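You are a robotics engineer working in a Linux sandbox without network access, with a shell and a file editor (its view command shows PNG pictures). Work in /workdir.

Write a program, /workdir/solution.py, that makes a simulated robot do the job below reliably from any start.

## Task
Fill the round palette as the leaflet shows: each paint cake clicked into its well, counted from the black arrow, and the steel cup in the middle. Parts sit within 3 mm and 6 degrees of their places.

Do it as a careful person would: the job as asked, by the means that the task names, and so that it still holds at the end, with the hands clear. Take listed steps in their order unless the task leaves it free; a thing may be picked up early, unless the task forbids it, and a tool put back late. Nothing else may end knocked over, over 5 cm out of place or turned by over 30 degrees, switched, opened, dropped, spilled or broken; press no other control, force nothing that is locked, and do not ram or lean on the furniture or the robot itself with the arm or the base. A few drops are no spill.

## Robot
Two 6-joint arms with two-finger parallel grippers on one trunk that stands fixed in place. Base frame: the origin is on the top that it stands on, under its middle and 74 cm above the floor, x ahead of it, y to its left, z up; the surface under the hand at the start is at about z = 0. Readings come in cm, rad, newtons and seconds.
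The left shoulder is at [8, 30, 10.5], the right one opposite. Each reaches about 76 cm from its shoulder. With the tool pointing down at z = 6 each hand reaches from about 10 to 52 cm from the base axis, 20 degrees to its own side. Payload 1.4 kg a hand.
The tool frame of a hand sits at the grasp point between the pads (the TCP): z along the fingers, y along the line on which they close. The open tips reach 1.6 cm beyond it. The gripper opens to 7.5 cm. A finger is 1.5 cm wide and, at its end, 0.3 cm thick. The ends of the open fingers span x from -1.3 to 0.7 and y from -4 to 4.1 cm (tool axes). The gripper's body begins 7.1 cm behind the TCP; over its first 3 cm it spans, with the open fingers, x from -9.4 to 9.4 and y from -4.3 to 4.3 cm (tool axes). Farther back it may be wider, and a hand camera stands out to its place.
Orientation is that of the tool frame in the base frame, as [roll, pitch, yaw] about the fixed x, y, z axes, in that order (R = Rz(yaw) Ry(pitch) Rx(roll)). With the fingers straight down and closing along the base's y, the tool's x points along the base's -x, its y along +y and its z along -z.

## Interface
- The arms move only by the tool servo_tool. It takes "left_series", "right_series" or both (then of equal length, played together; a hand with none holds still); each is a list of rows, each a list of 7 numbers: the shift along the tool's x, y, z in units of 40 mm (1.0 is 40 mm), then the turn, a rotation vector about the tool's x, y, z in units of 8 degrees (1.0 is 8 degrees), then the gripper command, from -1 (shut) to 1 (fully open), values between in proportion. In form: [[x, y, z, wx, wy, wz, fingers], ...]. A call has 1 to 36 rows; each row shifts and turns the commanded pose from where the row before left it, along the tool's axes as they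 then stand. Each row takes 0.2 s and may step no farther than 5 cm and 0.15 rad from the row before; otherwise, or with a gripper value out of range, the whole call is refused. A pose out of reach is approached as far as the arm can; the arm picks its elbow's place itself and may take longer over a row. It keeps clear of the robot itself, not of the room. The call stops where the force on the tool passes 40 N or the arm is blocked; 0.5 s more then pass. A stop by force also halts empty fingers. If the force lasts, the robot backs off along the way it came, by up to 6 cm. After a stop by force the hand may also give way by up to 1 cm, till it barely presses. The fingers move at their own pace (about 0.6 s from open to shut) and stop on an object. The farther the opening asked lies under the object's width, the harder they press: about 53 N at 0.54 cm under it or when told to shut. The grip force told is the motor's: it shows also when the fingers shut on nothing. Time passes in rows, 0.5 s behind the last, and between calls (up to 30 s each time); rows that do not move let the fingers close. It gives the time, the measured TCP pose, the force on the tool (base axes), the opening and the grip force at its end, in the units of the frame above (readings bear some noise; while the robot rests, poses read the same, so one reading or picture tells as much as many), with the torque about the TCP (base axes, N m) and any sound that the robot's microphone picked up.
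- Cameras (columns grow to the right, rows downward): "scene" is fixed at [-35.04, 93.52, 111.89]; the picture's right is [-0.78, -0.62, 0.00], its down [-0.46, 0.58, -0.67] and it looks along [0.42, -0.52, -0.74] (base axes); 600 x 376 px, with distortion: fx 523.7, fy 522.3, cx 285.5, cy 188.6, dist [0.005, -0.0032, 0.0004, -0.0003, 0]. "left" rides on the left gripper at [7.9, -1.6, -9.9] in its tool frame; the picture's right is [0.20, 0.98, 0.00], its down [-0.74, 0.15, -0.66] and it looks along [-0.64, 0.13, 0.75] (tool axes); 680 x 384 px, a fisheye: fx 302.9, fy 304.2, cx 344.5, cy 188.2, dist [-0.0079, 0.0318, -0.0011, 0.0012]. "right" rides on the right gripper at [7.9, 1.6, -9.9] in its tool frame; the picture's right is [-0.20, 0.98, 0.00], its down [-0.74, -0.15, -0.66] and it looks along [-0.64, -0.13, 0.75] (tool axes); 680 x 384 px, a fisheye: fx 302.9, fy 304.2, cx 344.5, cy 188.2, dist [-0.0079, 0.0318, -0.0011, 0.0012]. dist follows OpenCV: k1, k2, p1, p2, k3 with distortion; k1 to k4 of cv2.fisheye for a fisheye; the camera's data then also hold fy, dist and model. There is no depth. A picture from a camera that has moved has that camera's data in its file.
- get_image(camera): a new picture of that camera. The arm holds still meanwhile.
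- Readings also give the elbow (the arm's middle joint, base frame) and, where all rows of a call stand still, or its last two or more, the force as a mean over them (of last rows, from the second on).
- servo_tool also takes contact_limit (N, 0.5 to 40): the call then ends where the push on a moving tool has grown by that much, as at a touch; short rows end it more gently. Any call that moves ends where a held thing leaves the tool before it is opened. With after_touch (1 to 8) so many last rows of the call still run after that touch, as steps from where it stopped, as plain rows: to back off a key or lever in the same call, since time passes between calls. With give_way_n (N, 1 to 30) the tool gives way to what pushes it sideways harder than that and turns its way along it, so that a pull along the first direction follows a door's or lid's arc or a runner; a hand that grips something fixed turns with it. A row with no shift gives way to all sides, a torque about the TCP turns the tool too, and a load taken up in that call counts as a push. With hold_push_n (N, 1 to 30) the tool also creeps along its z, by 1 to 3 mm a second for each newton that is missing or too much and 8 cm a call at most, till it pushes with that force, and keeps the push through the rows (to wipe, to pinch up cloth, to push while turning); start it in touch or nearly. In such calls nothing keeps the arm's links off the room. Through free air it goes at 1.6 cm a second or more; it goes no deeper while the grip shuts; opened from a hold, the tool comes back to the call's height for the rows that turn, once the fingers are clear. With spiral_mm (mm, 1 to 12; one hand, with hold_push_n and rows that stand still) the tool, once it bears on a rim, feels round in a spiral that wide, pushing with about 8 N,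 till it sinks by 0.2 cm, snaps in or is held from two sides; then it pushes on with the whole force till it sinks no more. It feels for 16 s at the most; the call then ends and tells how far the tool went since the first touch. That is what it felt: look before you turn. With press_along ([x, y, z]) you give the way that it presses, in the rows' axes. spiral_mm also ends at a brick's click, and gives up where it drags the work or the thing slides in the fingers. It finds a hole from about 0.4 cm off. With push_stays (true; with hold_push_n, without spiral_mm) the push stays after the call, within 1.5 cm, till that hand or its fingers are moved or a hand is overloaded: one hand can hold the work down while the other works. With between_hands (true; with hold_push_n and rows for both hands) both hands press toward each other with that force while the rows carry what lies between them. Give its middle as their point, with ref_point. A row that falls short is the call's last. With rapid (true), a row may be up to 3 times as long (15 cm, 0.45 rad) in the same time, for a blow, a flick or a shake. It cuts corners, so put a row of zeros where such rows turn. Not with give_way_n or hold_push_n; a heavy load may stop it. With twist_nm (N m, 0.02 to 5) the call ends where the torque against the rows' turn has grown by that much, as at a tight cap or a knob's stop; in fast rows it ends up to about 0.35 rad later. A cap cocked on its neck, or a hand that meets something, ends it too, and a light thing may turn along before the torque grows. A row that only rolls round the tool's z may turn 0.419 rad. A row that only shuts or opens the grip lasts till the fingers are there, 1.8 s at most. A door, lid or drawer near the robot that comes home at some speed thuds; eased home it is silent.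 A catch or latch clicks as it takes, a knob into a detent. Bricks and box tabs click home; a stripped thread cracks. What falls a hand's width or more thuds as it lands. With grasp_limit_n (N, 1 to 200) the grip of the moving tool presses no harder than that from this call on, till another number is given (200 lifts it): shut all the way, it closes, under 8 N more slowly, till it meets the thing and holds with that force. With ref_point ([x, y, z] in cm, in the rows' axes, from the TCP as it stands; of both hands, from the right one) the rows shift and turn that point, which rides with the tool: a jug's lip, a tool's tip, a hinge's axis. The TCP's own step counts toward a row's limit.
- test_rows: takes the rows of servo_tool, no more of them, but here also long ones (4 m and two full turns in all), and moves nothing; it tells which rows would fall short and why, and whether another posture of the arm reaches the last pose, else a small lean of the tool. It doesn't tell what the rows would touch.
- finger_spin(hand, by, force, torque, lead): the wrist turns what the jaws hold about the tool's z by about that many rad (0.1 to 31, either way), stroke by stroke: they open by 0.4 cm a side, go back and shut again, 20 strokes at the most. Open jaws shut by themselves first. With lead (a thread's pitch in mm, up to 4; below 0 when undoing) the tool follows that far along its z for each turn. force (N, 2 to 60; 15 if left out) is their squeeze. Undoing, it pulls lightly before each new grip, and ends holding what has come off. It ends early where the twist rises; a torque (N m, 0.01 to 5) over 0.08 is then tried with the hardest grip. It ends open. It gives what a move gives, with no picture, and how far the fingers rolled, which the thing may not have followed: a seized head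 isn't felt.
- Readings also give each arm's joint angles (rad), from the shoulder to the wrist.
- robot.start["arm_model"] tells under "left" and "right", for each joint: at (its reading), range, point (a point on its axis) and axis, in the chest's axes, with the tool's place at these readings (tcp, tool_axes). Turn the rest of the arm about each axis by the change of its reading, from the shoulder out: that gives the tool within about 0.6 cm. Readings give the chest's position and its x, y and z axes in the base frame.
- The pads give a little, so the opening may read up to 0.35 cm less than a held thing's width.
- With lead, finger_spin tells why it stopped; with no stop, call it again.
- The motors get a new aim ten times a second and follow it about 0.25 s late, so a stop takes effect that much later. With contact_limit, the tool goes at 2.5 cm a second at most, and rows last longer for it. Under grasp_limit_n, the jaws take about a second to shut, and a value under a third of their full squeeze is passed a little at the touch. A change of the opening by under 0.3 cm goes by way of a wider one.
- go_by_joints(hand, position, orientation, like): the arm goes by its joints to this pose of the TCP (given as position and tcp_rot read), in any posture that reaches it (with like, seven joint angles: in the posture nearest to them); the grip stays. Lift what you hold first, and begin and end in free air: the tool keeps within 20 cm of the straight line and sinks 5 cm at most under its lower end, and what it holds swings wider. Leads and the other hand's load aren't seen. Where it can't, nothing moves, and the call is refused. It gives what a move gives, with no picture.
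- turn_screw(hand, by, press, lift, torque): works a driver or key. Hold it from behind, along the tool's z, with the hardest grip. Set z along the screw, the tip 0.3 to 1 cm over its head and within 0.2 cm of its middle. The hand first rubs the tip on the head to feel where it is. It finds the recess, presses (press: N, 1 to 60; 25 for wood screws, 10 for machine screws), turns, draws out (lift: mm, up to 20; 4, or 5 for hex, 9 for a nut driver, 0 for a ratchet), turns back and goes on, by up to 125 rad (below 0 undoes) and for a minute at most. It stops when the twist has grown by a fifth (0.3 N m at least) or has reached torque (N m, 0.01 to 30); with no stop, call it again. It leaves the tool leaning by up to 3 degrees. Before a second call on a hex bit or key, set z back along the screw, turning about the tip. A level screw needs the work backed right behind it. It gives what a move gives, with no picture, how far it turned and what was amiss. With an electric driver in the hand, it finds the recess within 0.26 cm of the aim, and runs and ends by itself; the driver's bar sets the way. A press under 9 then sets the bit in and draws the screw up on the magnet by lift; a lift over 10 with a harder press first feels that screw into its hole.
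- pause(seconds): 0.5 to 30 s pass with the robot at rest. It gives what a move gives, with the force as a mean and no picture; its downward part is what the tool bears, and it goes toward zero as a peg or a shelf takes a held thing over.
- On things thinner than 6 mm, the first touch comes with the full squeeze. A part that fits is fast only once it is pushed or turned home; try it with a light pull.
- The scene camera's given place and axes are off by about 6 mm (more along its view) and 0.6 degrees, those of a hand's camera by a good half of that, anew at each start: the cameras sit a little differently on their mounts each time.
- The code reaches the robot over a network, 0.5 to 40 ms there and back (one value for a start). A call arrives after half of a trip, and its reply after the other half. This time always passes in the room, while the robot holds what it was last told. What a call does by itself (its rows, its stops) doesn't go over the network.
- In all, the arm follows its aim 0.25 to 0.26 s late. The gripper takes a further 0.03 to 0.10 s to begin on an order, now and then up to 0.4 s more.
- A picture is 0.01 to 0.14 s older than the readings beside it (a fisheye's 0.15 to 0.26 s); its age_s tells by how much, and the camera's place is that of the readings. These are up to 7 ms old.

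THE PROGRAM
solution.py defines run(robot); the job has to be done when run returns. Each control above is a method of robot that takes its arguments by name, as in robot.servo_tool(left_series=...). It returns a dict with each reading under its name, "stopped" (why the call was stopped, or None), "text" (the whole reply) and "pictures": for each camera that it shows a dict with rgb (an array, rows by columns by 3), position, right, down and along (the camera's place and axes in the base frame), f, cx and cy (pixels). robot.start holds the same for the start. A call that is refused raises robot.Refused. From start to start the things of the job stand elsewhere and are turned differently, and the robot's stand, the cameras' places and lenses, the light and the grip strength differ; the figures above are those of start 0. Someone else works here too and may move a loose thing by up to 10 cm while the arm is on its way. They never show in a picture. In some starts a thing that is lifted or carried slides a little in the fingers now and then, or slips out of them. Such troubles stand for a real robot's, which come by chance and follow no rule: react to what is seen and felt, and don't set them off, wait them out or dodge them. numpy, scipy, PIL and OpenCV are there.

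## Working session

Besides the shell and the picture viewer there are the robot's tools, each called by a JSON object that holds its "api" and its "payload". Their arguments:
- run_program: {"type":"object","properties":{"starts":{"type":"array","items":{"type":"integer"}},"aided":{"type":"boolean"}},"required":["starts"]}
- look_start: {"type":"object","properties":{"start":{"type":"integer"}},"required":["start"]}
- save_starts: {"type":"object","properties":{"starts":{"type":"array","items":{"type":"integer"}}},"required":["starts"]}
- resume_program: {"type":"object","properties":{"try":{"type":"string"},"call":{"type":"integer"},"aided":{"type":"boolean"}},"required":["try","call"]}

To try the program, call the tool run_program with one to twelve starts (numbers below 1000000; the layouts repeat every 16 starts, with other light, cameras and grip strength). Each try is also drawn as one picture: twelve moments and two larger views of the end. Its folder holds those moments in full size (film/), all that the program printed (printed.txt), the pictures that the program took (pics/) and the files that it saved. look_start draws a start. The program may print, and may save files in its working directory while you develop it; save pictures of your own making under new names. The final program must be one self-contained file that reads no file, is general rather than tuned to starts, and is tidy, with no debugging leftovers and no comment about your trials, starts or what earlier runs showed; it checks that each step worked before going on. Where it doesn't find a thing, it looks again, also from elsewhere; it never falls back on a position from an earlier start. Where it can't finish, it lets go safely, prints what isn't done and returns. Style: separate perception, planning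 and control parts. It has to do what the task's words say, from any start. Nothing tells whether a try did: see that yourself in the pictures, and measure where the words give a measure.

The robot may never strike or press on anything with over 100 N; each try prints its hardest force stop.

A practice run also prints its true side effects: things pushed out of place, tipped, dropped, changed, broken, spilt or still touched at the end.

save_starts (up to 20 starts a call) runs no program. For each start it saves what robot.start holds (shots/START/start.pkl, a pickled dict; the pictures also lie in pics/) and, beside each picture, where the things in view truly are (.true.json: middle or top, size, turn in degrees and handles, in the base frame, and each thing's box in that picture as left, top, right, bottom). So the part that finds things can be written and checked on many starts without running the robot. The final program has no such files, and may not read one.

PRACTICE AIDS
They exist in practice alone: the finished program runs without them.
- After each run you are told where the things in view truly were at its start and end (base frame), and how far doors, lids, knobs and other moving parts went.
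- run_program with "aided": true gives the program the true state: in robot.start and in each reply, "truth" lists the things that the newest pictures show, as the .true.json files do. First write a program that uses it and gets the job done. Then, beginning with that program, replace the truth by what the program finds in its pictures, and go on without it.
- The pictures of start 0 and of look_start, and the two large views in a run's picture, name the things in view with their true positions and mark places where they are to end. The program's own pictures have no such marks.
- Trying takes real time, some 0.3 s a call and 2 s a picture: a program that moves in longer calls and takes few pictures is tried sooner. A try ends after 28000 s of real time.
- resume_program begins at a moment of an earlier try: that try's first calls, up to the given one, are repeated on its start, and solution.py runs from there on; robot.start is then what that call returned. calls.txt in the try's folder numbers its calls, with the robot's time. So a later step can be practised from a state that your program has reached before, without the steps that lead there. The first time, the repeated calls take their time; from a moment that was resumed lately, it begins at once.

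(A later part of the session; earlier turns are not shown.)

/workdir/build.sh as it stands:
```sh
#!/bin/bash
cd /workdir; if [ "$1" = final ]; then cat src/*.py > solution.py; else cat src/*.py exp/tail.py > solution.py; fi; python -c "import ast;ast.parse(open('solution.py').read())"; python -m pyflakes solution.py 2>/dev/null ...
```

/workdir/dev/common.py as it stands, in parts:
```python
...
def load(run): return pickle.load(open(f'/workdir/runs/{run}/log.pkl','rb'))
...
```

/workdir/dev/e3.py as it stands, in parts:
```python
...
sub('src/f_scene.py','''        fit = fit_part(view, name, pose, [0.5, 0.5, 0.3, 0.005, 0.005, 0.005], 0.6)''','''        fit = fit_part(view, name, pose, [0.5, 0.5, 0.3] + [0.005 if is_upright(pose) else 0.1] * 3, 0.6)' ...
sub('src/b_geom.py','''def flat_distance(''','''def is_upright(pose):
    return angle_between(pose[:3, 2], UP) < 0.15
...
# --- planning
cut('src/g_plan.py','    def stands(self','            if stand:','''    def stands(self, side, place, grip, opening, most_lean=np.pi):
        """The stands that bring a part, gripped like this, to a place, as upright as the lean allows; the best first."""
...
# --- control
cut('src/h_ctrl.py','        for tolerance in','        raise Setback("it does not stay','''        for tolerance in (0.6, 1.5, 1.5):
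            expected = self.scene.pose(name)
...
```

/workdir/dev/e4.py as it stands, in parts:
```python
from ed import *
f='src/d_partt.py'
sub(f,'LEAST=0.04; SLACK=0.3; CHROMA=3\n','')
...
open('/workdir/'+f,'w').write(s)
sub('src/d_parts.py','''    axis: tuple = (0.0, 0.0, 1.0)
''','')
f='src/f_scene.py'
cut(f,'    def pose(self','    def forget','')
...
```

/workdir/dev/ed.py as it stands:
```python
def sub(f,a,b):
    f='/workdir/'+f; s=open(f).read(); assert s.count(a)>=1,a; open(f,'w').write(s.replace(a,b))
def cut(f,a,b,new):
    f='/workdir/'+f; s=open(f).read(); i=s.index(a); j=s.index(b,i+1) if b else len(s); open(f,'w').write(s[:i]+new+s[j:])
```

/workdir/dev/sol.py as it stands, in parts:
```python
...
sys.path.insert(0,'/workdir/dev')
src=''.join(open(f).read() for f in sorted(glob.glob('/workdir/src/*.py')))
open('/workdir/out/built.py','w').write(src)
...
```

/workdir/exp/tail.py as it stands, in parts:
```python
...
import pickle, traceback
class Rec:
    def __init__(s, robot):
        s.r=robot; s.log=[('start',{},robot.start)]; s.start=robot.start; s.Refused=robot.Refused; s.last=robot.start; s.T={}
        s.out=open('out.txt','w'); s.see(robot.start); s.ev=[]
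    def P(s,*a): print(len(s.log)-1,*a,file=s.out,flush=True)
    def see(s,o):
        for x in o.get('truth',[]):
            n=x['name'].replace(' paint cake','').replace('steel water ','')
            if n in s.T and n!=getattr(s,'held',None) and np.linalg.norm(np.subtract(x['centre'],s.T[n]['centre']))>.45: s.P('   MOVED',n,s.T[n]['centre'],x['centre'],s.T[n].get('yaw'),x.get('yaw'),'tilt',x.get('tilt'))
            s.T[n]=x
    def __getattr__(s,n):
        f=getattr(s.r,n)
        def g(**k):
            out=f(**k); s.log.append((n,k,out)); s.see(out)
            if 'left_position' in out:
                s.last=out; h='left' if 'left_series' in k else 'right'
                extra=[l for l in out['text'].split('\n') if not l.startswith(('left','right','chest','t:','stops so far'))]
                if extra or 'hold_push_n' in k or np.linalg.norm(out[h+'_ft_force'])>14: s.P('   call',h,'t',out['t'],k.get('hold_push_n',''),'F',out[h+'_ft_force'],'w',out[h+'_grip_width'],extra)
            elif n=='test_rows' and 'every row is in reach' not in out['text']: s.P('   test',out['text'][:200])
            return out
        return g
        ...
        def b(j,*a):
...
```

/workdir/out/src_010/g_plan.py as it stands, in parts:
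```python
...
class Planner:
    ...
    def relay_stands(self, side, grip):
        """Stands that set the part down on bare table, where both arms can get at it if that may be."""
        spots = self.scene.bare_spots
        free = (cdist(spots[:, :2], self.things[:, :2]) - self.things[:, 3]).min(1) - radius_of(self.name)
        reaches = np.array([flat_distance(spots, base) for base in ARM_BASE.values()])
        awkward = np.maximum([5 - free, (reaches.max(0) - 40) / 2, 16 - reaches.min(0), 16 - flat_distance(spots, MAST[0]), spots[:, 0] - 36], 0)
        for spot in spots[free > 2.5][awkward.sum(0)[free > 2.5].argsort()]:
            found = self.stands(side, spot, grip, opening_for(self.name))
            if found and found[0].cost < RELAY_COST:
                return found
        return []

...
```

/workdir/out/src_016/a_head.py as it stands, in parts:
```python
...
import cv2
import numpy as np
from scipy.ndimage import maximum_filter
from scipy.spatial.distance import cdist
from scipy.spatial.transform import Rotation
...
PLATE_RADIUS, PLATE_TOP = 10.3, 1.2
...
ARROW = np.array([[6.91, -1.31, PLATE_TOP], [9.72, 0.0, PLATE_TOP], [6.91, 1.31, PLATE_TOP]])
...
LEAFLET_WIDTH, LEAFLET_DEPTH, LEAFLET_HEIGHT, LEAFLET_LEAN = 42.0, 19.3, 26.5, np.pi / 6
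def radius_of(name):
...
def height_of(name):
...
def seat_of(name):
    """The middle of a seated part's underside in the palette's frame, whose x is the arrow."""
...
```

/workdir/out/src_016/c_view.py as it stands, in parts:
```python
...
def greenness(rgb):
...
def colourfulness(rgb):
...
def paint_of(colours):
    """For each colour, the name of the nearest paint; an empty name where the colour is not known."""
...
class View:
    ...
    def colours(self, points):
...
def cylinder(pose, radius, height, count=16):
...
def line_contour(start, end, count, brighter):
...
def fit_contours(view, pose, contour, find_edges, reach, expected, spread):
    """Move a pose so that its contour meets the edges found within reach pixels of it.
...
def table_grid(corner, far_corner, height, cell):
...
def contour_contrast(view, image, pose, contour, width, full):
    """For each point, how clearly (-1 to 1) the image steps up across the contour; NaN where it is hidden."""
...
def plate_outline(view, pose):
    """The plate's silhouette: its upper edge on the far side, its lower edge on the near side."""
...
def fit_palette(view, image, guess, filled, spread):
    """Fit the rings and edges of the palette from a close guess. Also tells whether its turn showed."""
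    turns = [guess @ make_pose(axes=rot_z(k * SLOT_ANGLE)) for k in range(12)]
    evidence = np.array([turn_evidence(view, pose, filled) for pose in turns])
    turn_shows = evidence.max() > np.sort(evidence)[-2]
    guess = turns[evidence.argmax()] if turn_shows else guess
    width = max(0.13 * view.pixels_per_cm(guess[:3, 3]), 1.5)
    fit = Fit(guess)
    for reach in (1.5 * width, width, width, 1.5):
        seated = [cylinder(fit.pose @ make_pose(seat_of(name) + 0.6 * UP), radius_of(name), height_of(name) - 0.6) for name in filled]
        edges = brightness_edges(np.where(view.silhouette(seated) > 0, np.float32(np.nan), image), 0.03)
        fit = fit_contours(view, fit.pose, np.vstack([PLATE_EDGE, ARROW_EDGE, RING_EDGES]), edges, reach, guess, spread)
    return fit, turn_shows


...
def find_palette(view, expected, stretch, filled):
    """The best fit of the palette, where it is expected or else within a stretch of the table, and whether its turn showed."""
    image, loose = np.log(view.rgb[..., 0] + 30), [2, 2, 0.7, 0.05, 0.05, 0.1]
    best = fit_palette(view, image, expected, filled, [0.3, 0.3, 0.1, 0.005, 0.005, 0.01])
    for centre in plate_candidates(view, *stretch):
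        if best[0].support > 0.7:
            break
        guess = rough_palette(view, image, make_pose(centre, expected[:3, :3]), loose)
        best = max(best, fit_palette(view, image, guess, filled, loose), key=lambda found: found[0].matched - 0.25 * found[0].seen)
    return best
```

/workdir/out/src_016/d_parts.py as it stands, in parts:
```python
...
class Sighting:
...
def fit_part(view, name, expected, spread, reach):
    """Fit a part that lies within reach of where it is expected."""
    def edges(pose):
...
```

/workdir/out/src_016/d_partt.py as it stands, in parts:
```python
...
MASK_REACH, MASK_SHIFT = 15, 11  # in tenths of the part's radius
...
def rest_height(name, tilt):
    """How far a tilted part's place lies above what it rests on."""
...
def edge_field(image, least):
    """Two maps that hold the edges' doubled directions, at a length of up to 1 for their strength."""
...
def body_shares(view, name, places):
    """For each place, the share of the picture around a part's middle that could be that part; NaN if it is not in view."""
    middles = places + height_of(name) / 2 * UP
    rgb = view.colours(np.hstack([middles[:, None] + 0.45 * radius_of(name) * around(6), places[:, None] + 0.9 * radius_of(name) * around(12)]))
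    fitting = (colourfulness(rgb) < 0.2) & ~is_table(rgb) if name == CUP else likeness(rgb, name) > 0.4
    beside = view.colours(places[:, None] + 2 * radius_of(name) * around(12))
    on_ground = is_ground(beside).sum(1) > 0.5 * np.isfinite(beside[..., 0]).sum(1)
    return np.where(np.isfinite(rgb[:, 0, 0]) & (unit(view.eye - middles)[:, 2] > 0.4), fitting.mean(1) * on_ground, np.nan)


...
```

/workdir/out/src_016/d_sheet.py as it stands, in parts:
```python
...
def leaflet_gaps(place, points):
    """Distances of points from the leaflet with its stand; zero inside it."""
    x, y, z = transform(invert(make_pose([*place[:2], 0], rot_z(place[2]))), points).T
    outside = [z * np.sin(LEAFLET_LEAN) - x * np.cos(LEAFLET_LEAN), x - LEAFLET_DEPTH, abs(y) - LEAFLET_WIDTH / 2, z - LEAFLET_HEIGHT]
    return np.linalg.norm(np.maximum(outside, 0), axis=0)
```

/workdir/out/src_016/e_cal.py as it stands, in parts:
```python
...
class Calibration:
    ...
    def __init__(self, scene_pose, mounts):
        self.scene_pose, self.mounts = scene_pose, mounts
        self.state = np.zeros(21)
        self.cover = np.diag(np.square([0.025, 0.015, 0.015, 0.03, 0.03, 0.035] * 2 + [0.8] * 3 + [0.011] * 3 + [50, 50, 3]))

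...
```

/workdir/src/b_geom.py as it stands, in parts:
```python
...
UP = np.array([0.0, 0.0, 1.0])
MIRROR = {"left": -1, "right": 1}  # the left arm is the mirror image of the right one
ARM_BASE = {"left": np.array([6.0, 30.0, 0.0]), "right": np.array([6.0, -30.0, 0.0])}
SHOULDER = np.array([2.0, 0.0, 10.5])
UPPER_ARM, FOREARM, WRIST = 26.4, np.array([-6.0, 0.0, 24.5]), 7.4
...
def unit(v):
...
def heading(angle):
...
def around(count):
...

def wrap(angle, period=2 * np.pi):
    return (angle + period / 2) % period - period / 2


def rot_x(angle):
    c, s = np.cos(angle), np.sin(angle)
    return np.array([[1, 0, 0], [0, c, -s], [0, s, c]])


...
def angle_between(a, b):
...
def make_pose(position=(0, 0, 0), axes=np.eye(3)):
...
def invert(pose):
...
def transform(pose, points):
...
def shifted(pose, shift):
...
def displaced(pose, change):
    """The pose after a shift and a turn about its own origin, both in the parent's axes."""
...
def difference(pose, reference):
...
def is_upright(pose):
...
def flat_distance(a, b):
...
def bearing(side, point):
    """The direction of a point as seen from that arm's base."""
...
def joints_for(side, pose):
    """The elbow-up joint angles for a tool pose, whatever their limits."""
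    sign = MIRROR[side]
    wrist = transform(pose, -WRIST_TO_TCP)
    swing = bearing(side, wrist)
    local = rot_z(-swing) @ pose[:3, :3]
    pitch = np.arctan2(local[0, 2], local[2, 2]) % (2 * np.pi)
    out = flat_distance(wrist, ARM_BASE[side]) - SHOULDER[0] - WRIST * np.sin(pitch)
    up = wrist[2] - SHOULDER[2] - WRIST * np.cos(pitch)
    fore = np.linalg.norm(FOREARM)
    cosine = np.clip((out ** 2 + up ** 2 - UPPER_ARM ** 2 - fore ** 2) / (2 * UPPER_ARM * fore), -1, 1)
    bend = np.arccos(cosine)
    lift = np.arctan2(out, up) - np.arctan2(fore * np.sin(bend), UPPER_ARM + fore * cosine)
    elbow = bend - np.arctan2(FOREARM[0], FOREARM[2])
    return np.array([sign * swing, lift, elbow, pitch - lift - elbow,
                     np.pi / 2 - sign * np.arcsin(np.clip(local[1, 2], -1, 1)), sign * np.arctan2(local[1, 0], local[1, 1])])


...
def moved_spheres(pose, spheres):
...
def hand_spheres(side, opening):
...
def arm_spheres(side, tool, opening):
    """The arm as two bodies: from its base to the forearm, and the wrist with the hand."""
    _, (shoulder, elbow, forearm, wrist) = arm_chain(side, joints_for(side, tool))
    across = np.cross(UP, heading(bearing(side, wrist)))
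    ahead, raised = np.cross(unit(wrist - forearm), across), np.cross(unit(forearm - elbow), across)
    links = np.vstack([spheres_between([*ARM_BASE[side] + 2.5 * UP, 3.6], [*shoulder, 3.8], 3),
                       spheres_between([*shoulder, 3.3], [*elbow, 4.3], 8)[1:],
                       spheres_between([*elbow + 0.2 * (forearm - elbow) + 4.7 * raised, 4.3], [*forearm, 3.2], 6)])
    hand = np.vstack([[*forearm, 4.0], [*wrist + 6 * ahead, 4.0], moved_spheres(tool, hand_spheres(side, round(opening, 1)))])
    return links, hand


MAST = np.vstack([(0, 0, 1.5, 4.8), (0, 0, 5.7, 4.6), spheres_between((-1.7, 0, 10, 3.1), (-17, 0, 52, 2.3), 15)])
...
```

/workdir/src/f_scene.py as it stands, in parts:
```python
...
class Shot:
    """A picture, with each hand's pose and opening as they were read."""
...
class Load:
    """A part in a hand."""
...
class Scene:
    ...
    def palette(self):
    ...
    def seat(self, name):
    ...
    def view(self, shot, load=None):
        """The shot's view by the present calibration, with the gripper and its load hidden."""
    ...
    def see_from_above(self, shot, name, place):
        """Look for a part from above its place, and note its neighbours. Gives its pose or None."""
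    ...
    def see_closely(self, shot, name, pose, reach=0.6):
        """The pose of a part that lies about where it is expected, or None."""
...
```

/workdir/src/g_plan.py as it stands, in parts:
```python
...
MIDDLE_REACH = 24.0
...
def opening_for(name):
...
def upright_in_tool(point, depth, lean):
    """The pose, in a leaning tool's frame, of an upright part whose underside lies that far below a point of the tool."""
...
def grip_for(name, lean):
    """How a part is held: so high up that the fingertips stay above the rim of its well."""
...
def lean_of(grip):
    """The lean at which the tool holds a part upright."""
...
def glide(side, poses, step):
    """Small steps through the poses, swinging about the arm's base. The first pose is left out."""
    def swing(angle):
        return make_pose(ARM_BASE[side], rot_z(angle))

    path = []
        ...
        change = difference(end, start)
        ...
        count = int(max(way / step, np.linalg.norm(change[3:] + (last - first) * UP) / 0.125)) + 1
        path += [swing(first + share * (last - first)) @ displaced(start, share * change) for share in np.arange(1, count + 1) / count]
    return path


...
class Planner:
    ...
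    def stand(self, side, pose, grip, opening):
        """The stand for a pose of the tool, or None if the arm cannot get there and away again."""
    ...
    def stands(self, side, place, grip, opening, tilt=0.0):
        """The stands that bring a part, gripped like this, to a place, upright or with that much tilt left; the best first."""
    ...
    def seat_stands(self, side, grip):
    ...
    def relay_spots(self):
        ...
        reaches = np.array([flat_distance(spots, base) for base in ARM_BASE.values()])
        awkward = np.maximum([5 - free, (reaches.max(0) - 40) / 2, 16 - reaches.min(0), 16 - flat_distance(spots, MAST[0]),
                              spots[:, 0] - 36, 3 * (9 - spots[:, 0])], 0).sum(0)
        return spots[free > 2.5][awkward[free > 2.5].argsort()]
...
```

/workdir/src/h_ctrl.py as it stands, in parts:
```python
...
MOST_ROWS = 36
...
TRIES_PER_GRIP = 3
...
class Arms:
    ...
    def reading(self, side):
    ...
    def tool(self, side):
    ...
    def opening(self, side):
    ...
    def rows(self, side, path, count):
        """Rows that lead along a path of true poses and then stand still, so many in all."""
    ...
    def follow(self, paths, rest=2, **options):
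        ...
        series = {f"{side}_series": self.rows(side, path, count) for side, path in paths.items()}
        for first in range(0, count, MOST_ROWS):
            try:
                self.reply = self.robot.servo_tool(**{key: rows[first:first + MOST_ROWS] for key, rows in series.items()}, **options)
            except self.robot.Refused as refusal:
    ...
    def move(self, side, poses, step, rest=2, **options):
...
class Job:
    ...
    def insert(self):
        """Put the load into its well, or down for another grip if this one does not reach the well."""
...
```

View /workdir/runs/017_start109/film.png

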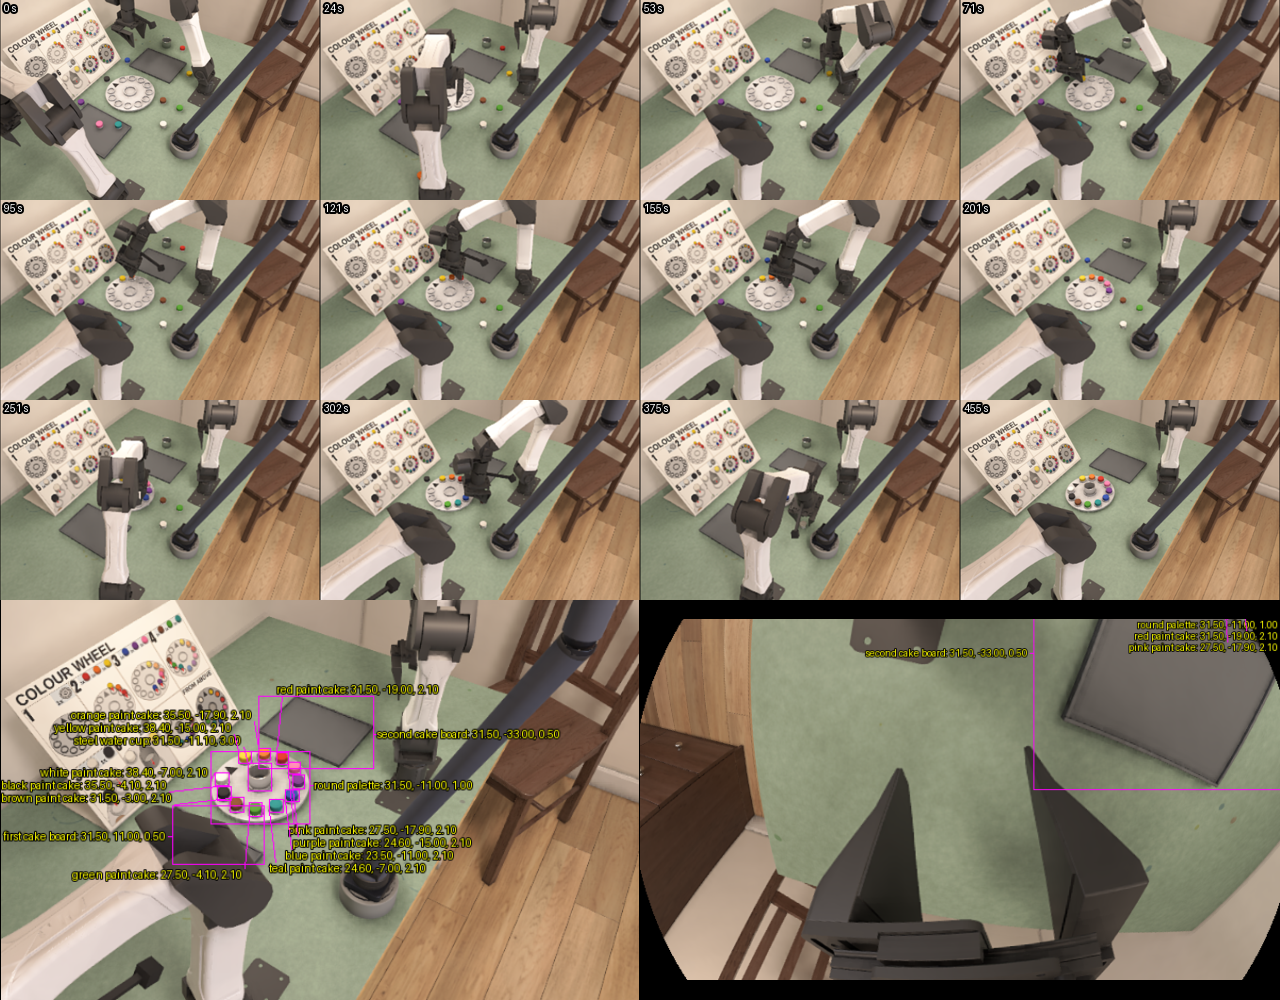

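```bash
cd /workdir && rm -rf out/src_pre && cp -r src out/src_pre && python - <<'E'
import sys; sys.path.insert(0,'dev')
def lines(f,d):
    f='/workdir/src/'+f; L=open(f).read().split('\n')
    for n,t in d.items():
        assert len(L[n-1])>120,(f,n)
        L[n-1]=t
    open(f,'w').write('\n'.join(l for l in L if l is not None))
lines('b_geom.py',{
131:'''    links = [swing @ SHOULDER, UPPER_ARM * upper[:, 2], fore @ FOREARM, WRIST * hand[:, 2]]
    points = ARM_BASE[side] + np.cumsum(links, 0)''',
151:'''                     np.pi / 2 - sign * np.arcsin(np.clip(local[1, 2], -1, 1)),
                     sign * np.arctan2(local[1, 0], local[1, 1])])''',
188:'''    hand = np.vstack([[*forearm, 4.0], [*wrist + 6 * ahead, 4.0],
                      moved_spheres(tool, hand_spheres(side, round(opening, 1)))])'''})
lines('c_view.py',{
197:'''        gradient = weighted @ miss + pull @ difference(pose, expected)
        pose = displaced(pose, -np.linalg.solve(weighted @ slope + pull, gradient))''',
202:'''    x, y = np.meshgrid(*(np.arange(first, last, cell) for first, last in zip(corner, far_corner)), indexing="ij")''',
259:'''ARROW_EDGE = np.vstack([line_contour(start, end, 10, unit(np.cross(end - start, UP)))
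                        for start, end in zip(ARROW, np.roll(ARROW, -1, 0))])''',
307:'''    paints = paint_of(view.colours(transform(pose, tops)))
    return int(shaped and black) + sum(paint == name for paint, name in zip(paints, cakes))''',
319:'''        seated = [cylinder(fit.pose @ make_pose(seat_of(name) + 0.6 * UP), radius_of(name), height_of(name) - 0.6)
                  for name in filled]''',
330:'''        outline = plate_outline(view, pose)
        pose = fit_contours(view, pose, outline, off_the_table, max(reach * scale, 2), guess, spread).pose''',
333:'''    width = max(0.13 * scale, 1)
    return max(turns, key=lambda turned: np.nansum(contour_contrast(view, image, turned, marks, width, 0.15)))''',
337:'''    """The palette's best fit, where it is expected or else in a stretch of the table, and whether its turn showed."""''',
344:'''        best = max(best, fit_palette(view, image, guess, filled, loose),
                   key=lambda found: found[0].matched - 0.25 * found[0].seen)'''})
lines('d_parts.py',{
39:'''    rim = np.nansum(votes, 1) / np.maximum(np.isfinite(votes).sum(1), 0.75 * count)
    return np.nan_to_num(darkness * (1.6 * rim - 0.6))''',
58:'''    taken = {height: (np.abs(greenness(top) - 0.2) > 0.1) | (colourfulness(top) > 0.3) for height, top in tops.items()}''',
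70:'''            score = scores.max() * (0.4 if doubtful else 1)
            found[name].append(Sighting(score, place, np.linalg.norm(place - view.eye)))''',
109:'''    """The pose, shifted by up to reach across the line of sight and a little along it, that meets most edges."""'''})
lines('d_partt.py',{
61:'''    grid = step * table_grid((-size, -size), (size + 1, size + 1), 0, 1.0)
    patch = np.log(view.colours(transform(facing, grid)) + 30)''',
63:'''    windows = sliding_window_view(edge_field(patch, 0.035), (2, 2 * MASK_REACH + 1, 2 * MASK_REACH + 1))[0]''',
68:'''    cells = np.round(transform(invert(facing), middles)[:, :2] / step).astype(int)
    cells = np.clip(cells + MASK_SHIFT, 0, 2 * MASK_SHIFT)''',
73:'''    """The best match of a part's outline near a place, in all views: score, place and axis (either way round)."""''',
77:'''    afloat = places[:, 2:] - rest_height(name, tilts) - place[2]
    scores -= 0.02 * (np.abs(np.sin(2 * tilts)) > 0.1) + 0.04 * afloat ** 2''',
83:'''    """For each place, the share of the picture there that could be that part; NaN if it is not in view."""''',
85:'''    rgb = view.colours(np.hstack([middles[:, None] + 0.45 * radius_of(name) * around(6),
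                                  places[:, None] + 0.9 * radius_of(name) * around(12)]))''',
89:'''    in_view = np.isfinite(rgb[:, 0, 0]) & (unit(view.eye - middles)[:, 2] > 0.4)
    return np.where(in_view, fitting.mean(1) * on_ground, np.nan)''',
93:'''    """The colours of a cake's side at one height and of one of its ends, as far as the camera sees them."""''',
106:'''    """Up to 0.3 if the cup's bright rim shows at the end that its pose says, down to -0.3 if at the other end."""'''})
lines('d_sheet.py',{
7:'''    """For places (x, y, yaw of the lower edge's middle): how well paper lies inside the border, and table outside."""''',
35:'''    outside = [z * np.sin(LEAFLET_LEAN) - x * np.cos(LEAFLET_LEAN), x - LEAFLET_DEPTH,
               abs(y) - LEAFLET_WIDTH / 2, z - LEAFLET_HEIGHT]'''})
lines('e_cal.py',{
18:'''        joints, camera, palette = [0.025, 0.015, 0.015, 0.03, 0.03, 0.035], [0.8] * 3 + [0.011] * 3, [50, 50, 3]
        self.cover = np.diag(np.square(joints * 2 + camera + palette))''',
50:'''        spread = [0.25, 0.25, 0.6, 0.03, 0.03, 0.015] if name == "scene" else [0.22] * 3 + [0.007] * 3
        noise = np.diag(np.square(spread))'''})
lines('f_scene.py',{
129:'''                       if all(flat_distance(s.place, place) > size for place, size in taken + dark * (name == "black"))''',
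173:'''        """Whether a place is clear of the leaflet and other parts; not of white, as upturned cakes look like it."""''',
179:'''        """The poses in a stretch of the table at which a part's outline fits, the best first: score, pose, views."""''',
223:'''            spread = [0.05, 0.03, 0.1 + slide, 0.005, 0.005, 0.005]
            fit = fit_part(view, load.name, load.pose @ make_pose(-slide * UP), spread, 0.5)''',
233:'''        sight = unit(self.view(shot).eye - seat[:3, 3])
        return pose is not None and np.linalg.norm(np.cross(pose[:3, 3] - seat[:3, 3], sight)) < 0.25'''})
lines('g_plan.py',{
19:'''# Poses for looking at a place: how far short of it, height, lean and turn.
ROUND_VIEWS = ((6, 13, 0.12, 0), (2, 10, 0.3, 1.1), (-2, 11, -0.1, 0), (2, 10, 0.3, -1.1))''',
44:'''    """The pose, in a leaning tool's frame, of an upright part whose underside lies that far below a point."""''',
77:'''        path += [swing(first + share * (last - first)) @ displaced(start, share * change)
                 for share in np.arange(1, count + 1) / count]''',
100:'''        parts = [[*place + height_of(other) * UP, radius_of(other)]
                 for other, place in places.items() if place is not None]''',
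101:'''        self.things = np.array([[*scene.palette[:2, 3], PLATE_TOP, PLATE_RADIUS], *parts])  # as posts''',
126:'''        reach = flat_distance(pose[:3, 3], ARM_BASE[side])
        inward = np.sign(MIDDLE_REACH - reach) * heading(bearing(side, pose[:3, 3]))''',
134:'''        """The stands that bring a part, gripped like this, to a place with that much tilt left; the best first."""''',
154:'''        def least_cost(side, lean):
            return min((stand.cost for stand in self.seat_stands(side, grip_for(self.name, lean))), default=np.inf)

        return {(side, lean): least_cost(side, lean)''',
167:'''        awkward = np.maximum([5 - free, (reaches.max(0) - 40) / 2, 16 - reaches.min(0),
                              16 - flat_distance(spots, MAST[0]),''',
172:'''        """Stands that set the part down: upright, or tilted so that it tips upright, or else onto its side."""''',
176:'''                stands = self.stands(side, spot, grip, opening_for(self.name), tilt)
                yield from (stand for stand in stands[:3] if stand.cost < 2 + 2 * abs(lean))''',
179:'''        """The stands for picking up a tumbled part; best those from which it can be turned most nearly upright."""''',
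189:'''                tilt_left = max(abs(lean_of(stand.grip) - 0.1) - 0.7, 0)
                stand.cost += 0.3 * turn ** 2 + 3 * askew ** 2 + lean ** 2 + 4 * tilt_left'''})
lines('h_ctrl.py',{
33:'''        axes = Rotation.from_euler("xyz", self.reply[f"{side}_tcp_rot"]).as_matrix()
        return make_pose(self.reply[f"{side}_position"], axes)''',
42:'''        readings = {side: self.reading(side) for side in MIRROR}
        return Shot(camera, picture, readings, {side: self.opening(side) for side in MIRROR})''',
66:'''        reply = self.robot.test_rows(**{f"{side}_series": self.rows(side, path, len(path))})
        return "every row is in reach" in reply["text"]''',
74:'''                self.reply = self.robot.servo_tool(**portion, **options)''',
137:'''        """Go to the hover of the first stand that is within reach and not tried too often. Gives it, or None."""''',
160:'''            rise = np.clip(stand.hover[2, 3] - tool[2, 3], 0, 2.5)
            self.arms.move(stand.side, [shifted(tool, rise * UP), stand.hover], 1.2)''',
210:'''        """The pose of a part's seat as the hand's camera shows it, or None if the hand had to look from elsewhere."""''',
237:'''        """Go above a loose part, and plan anew if it lies off its place. Gives a stand aimed at it, and its pose."""''',
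246:'''            if fallen:
                part = self.scene.see_closely(shot, name, expected, 1.0)
            else:
                part = self.scene.see_from_above(shot, name, expected[:3, 3])''',
251:'''            shift, tilt = flat_distance(part[:3, 3], expected[:3, 3]), angle_between(part[:3, 2], expected[:3, 2])
            if shift < tolerance and tilt < 0.25:''',
270:'''        held = upright_in_tool(held[:3, 3] * [1, 0, 1], 0, lean_of(held))  # the fingers centre it
        self.load = Load(name, side, held, TRIES_PER_GRIP if is_upright(part) else 0)''',
276:'''        """Bring the load or the shut fingers from the hover to that height above the seat. Tells whether it worked."""'''})
from ed import *
sub('src/a_head.py','import numpy as np\n','import numpy as np\nfrom numpy.lib.stride_tricks import sliding_window_view\n')
sub('src/h_ctrl.py','''MOST_ROWS):
            try:''','''MOST_ROWS):
            portion = {key: rows[first:first + MOST_ROWS] for key, rows in series.items()}
            try:''')
sub('src/g_plan.py','''least_cost(side, lean)
                for side''','least_cost(side, lean) for side')
sub('src/g_plan.py','''MAST[0]),
                              spots''','MAST[0]), spots')
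sub('src/e_cal.py','self.cover','self.covariance')
E
cat > dev/lint.py <<'E'
import ast,re,builtins,symtable,collections
s=open('/workdir/solution.py').read(); t=ast.parse(s)
for i,l in enumerate(s.split('\n'),1):
    if len(l)>120 or l!=l.rstrip(): print(i,len(l),l)
loads=collections.Counter([n.id for n in ast.walk(t) if isinstance(n,ast.Name) and isinstance(n.ctx,ast.Load)]+[n.attr for n in ast.walk(t) if isinstance(n,ast.Attribute) and isinstance(n.ctx,ast.Load)])
top=symtable.symtable(s,'s','exec'); G={x.get_name() for x in top.get_symbols() if x.is_assigned() or x.is_imported() or x.is_namespace()}
print('unused globals',[g for g in G if not loads[g]])
print('unused methods/attrs',{n.name for n in ast.walk(t) if isinstance(n,ast.FunctionDef) and not loads[n.name]},{n.attr for n in ast.walk(t) if isinstance(n,ast.Attribute) and not loads[n.attr]})
def walk(b):
    for x in b.get_symbols():
        if x.is_global() and x.get_name() not in G and not hasattr(builtins,x.get_name()): print('undefined',b.get_name(),x.get_name())
        if b.get_type()=='function' and x.is_local() and x.get_name() in G: print('shadows',b.get_name(),x.get_name())
    for c in b.get_children(): walk(c)
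walk(top)
for f in ast.walk(t):
    if isinstance(f,ast.FunctionDef):
        L={n.id for n in ast.walk(f) if isinstance(n,ast.Name) and isinstance(n.ctx,ast.Load)}
        u=({n.id for n in ast.walk(f) if isinstance(n,ast.Name)}|{a.arg for a in f.args.args})-L-{'_','self'}
        if u: print('unused local',f.name,u)
print('blank runs',len(re.findall(r'\n\n\n\n',s)))
E
./build.sh final; python dev/lint.py; grep -n "#" solution.py | grep -v "# ====" | cut -c1-170
```

```text
1939 solution.py
unused globals ['_', 'wrap']
unused methods/attrs {'wrap', '__init__'} set()
shadows radius_of name
shadows height_of name
shadows ring_of name
shadows seat_of name
shadows spheres_between start
shadows spheres_between end
shadows hand_spheres x
shadows hand_spheres y
shadows arm_spheres _
shadows given_camera_pose _
shadows likeness name
shadows project x
shadows project y
shadows line_contour start
shadows line_contour end
shadows contour_in_view along
shadows table_grid x
shadows table_grid y
shadows gripper_solids y
shadows ring_contour name
shadows turn_evidence name
shadows genexpr name
shadows fit_palette name
shadows cake_scores name
shadows part_scores name
shadows find_parts name
shadows part_edges name
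shadows fit_part name
shadows shows_part name
shadows pose_at name
shadows place_of name
shadows turned_over name
shadows rest_height name
shadows outline_scores name
shadows match_outline name
shadows match_outline along
shadows body_shares name
shadows skin_colours end
shadows resemblance name
shadows leaflet_scores end
shadows leaflet_scores x
shadows leaflet_scores y
shadows leaflet_gaps x
shadows leaflet_gaps y
shadows camera name
shadows palette x
shadows palette y
shadows update name
shadows update _
shadows __init__ name
shadows seat name
shadows place name
shadows forget name
shadows remember name
shadows put name
shadows is_at_seat name
shadows see_parts name
shadows take_stock name
shadows see_from_above name
shadows has_room_for name
shadows outline_matches name
shadows see_fallen name
shadows see_closely name
shadows see_seated name
shadows opening_for name
shadows release_opening name
shadows grip_for name
shadows touch_for name
shadows glide start
shadows glide end
shadows __init__ name
shadows route start
shadows rows start
shadows rows end
shadows settle _
shadows route name
shadows go_above name
shadows look_around name
shadows look_around _
shadows look_at_seat name
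shadows holds name
shadows approach name
shadows pick name
shadows line_up name
shadows line_up _
shadows push_home name
shadows note_click name
shadows insert name
shadows shows_seated name
shadows check_seated name
shadows unseat name
shadows press name
shadows set_down name
shadows is_done name
shadows fit name
shadows fit _
shadows free_hands _
shadows check_all name
shadows run _
shadows run name
blank runs 0
20:# The job: what the leaflet shows, and the sizes of the things
23:# Clockwise from the arrow. This is also the order of the leaflet's steps.
32:WELL_RING = (1.37, 1.635, 1.8)  # inner radius, outer radius, top
59:# Geometry and the arms' kinematics
63:MIRROR = {"left": -1, "right": 1}  # the left arm is the mirror image of the right one
217:# Bodies are arrays (n, 4) of spheres (middle and radius) or of posts that stand on the table (x, y, top and radius).
269:# Perception: pictures and contour fitting
286:TABLE_COLOUR = np.array([137.0, 153.0, 133.0], np.float32)  # in white light
394:# A contour is an array (n, 3, 3). For each of its points it holds the place, the
395:# direction along the contour, and the direction across it in which the picture gets brighter.
439:    seen: int = 0  # contour points in view
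440:    matched: int = 0  # those of them that lie on an edge
481:# Perception: the hand in its own camera
484:# A finger with its pad at y = 0: tip (inner, outer, rear), bend, shoulder, and the pad's rear corner.
523:# Perception: the palette
623:# Perception: cakes and cup
626:# How far the pose of a part may lie from what is expected: three shifts, three turns.
671:    place: np.ndarray  # the middle of the underside
672:    distance: float  # from the camera
708:# The circles of a part as its rounded edges show in a picture: radius and height.
772:# Perception: a part that has fallen and may lie any way up
775:MASK_REACH, MASK_SHIFT = 15, 11  # in tenths of the part's radius
833:    patch += 6 * (patch - patch.mean(2, keepdims=True))  # steel differs from the table by its tint alone
904:# Perception: the leaflet on its stand
943:# Perception: where the hands and cameras truly are
1013:# Perception: what is known of the table
1016:TABLE = np.array([[-10.0, -76.0], [70.0, 76.0]])  # the stretch that the arms can reach
1033:    pose: np.ndarray  # in the tool's frame
1034:    tries_left: int  # to put it into its well, before it has to be set down for a new grip
1054:        self.seated = set()  # the parts that were seen to lie in their wells
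1055:        self.fallen = {}  # the parts that may lie any way up, with the axis that each had last
1250:# Planning
1254:TURNS = np.linspace(-1.4, 1.4, 15)  # of the hand, away from the arm's own direction
1255:LIFTS = ((6.5, 0), (6.5, 2.5), (5, 2.5), (3.5, 1.5))  # from the work: up, and toward the middle of the arm's reach
1259:STEEPEST_LEAN_AT_SEAT = 0.52  # beyond it the hand's camera sees the wells too flatly
1261:# Poses as swing (toward the other arm), reach, height and lean.
1267:# Poses for looking at a place: how far short of it, height, lean and turn.
1279:    crouch = np.clip(16 - reach, 0, 10) / 10  # close to its base, the arm looks back instead of drawing in any farther
1337:    grip: np.ndarray  # the part's pose in the tool's frame
1352:        self.things = np.array([[*scene.palette[:2, 3], PLATE_TOP, PLATE_RADIUS], *parts])  # as posts
1481:# Control
1485:ARM_STIFFNESS = 50.0  # N/cm, at most
1595:        self.way_out = None  # the stand at which a hand is down among the things
1596:        self.tried_stands = []  # for the part that is being worked on
1600:    # Getting about
1646:    # Looking
1711:    # Handling
1758:        held = upright_in_tool(held[:3, 3] * [1, 0, 1], 0, lean_of(held))  # the fingers centre it
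1874:    # The whole job
```

```bash
cd /workdir && python - <<'E'
import sys; sys.path.insert(0,'dev')
from ed import *
cut('src/b_geom.py','def wrap(','def rot_x','')
sub('exp/tail.py','class Rec:','def wrap(a): return (a+np.pi)%(2*np.pi)-np.pi\nclass Rec:')
E
sed -i "/shadows/d" dev/lint.py; ./build.sh final; python dev/lint.py; ./build.sh
```

```text
1935 solution.py
unused globals ['_']
unused methods/attrs {'__init__'} set()
blank runs 0
2009 solution.py
```

{"api": "save_starts", "payload": {"starts": [1001,2002,5003,10004,20005,50006,100007,200008,300009,400010,500011,600012,700013,800014,900015,999984]}}

```text
shots/1001: start.pkl, pics/000_scene.true.json, pics/000_right.true.json, pics/000_left.true.json
shots/2002: start.pkl, pics/000_scene.true.json, pics/000_right.true.json, pics/000_left.true.json
shots/5003: start.pkl, pics/000_scene.true.json, pics/000_right.true.json, pics/000_left.true.json
shots/10004: start.pkl, pics/000_scene.true.json, pics/000_right.true.json, pics/000_left.true.json
shots/20005: start.pkl, pics/000_scene.true.json, pics/000_right.true.json, pics/000_left.true.json
shots/50006: start.pkl, pics/000_scene.true.json, pics/000_right.true.json, pics/000_left.true.json
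shots/100007: start.pkl, pics/000_scene.true.json, pics/000_right.true.json, pics/000_left.true.json
shots/200008: start.pkl, pics/000_scene.true.json, pics/000_right.true.json, pics/000_left.true.json
shots/300009: start.pkl, pics/000_scene.true.json, pics/000_right.true.json, pics/000_left.true.json
shots/400010: start.pkl, pics/000_scene.true.json, pics/000_right.true.json, pics/000_left.true.json
shots/500011: start.pkl, pics/000_scene.true.json, pics/000_right.true.json, pics/000_left.true.json
shots/600012: start.pkl, pics/000_scene.true.json, pics/000_right.true.json, pics/000_left.true.json
shots/700013: start.pkl, pics/000_scene.true.json, pics/000_right.true.json, pics/000_left.true.json
shots/800014: start.pkl, pics/000_scene.true.json, pics/000_right.true.json, pics/000_left.true.json
shots/900015: start.pkl, pics/000_scene.true.json, pics/000_right.true.json, pics/000_left.true.json
shots/999984: start.pkl, pics/000_scene.true.json, pics/000_right.true.json, pics/000_left.true.json
```

```bash
cd /workdir && python - <<'E'
import cv2,numpy as np
S=[1001, 2002, 5003, 10004, 20005, 50006, 100007, 200008, 300009, 400010, 500011, 600012, 700013, 800014, 900015, 999984]
I=[cv2.imread(f'shots/{s}/pics/000_scene.png')[:270,:380] for s in S]
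cv2.imwrite('out/a.png',np.vstack([np.hstack(I[i:i+4]) for i in range(0,16,4)]))
E
```

```text
(no output)
```

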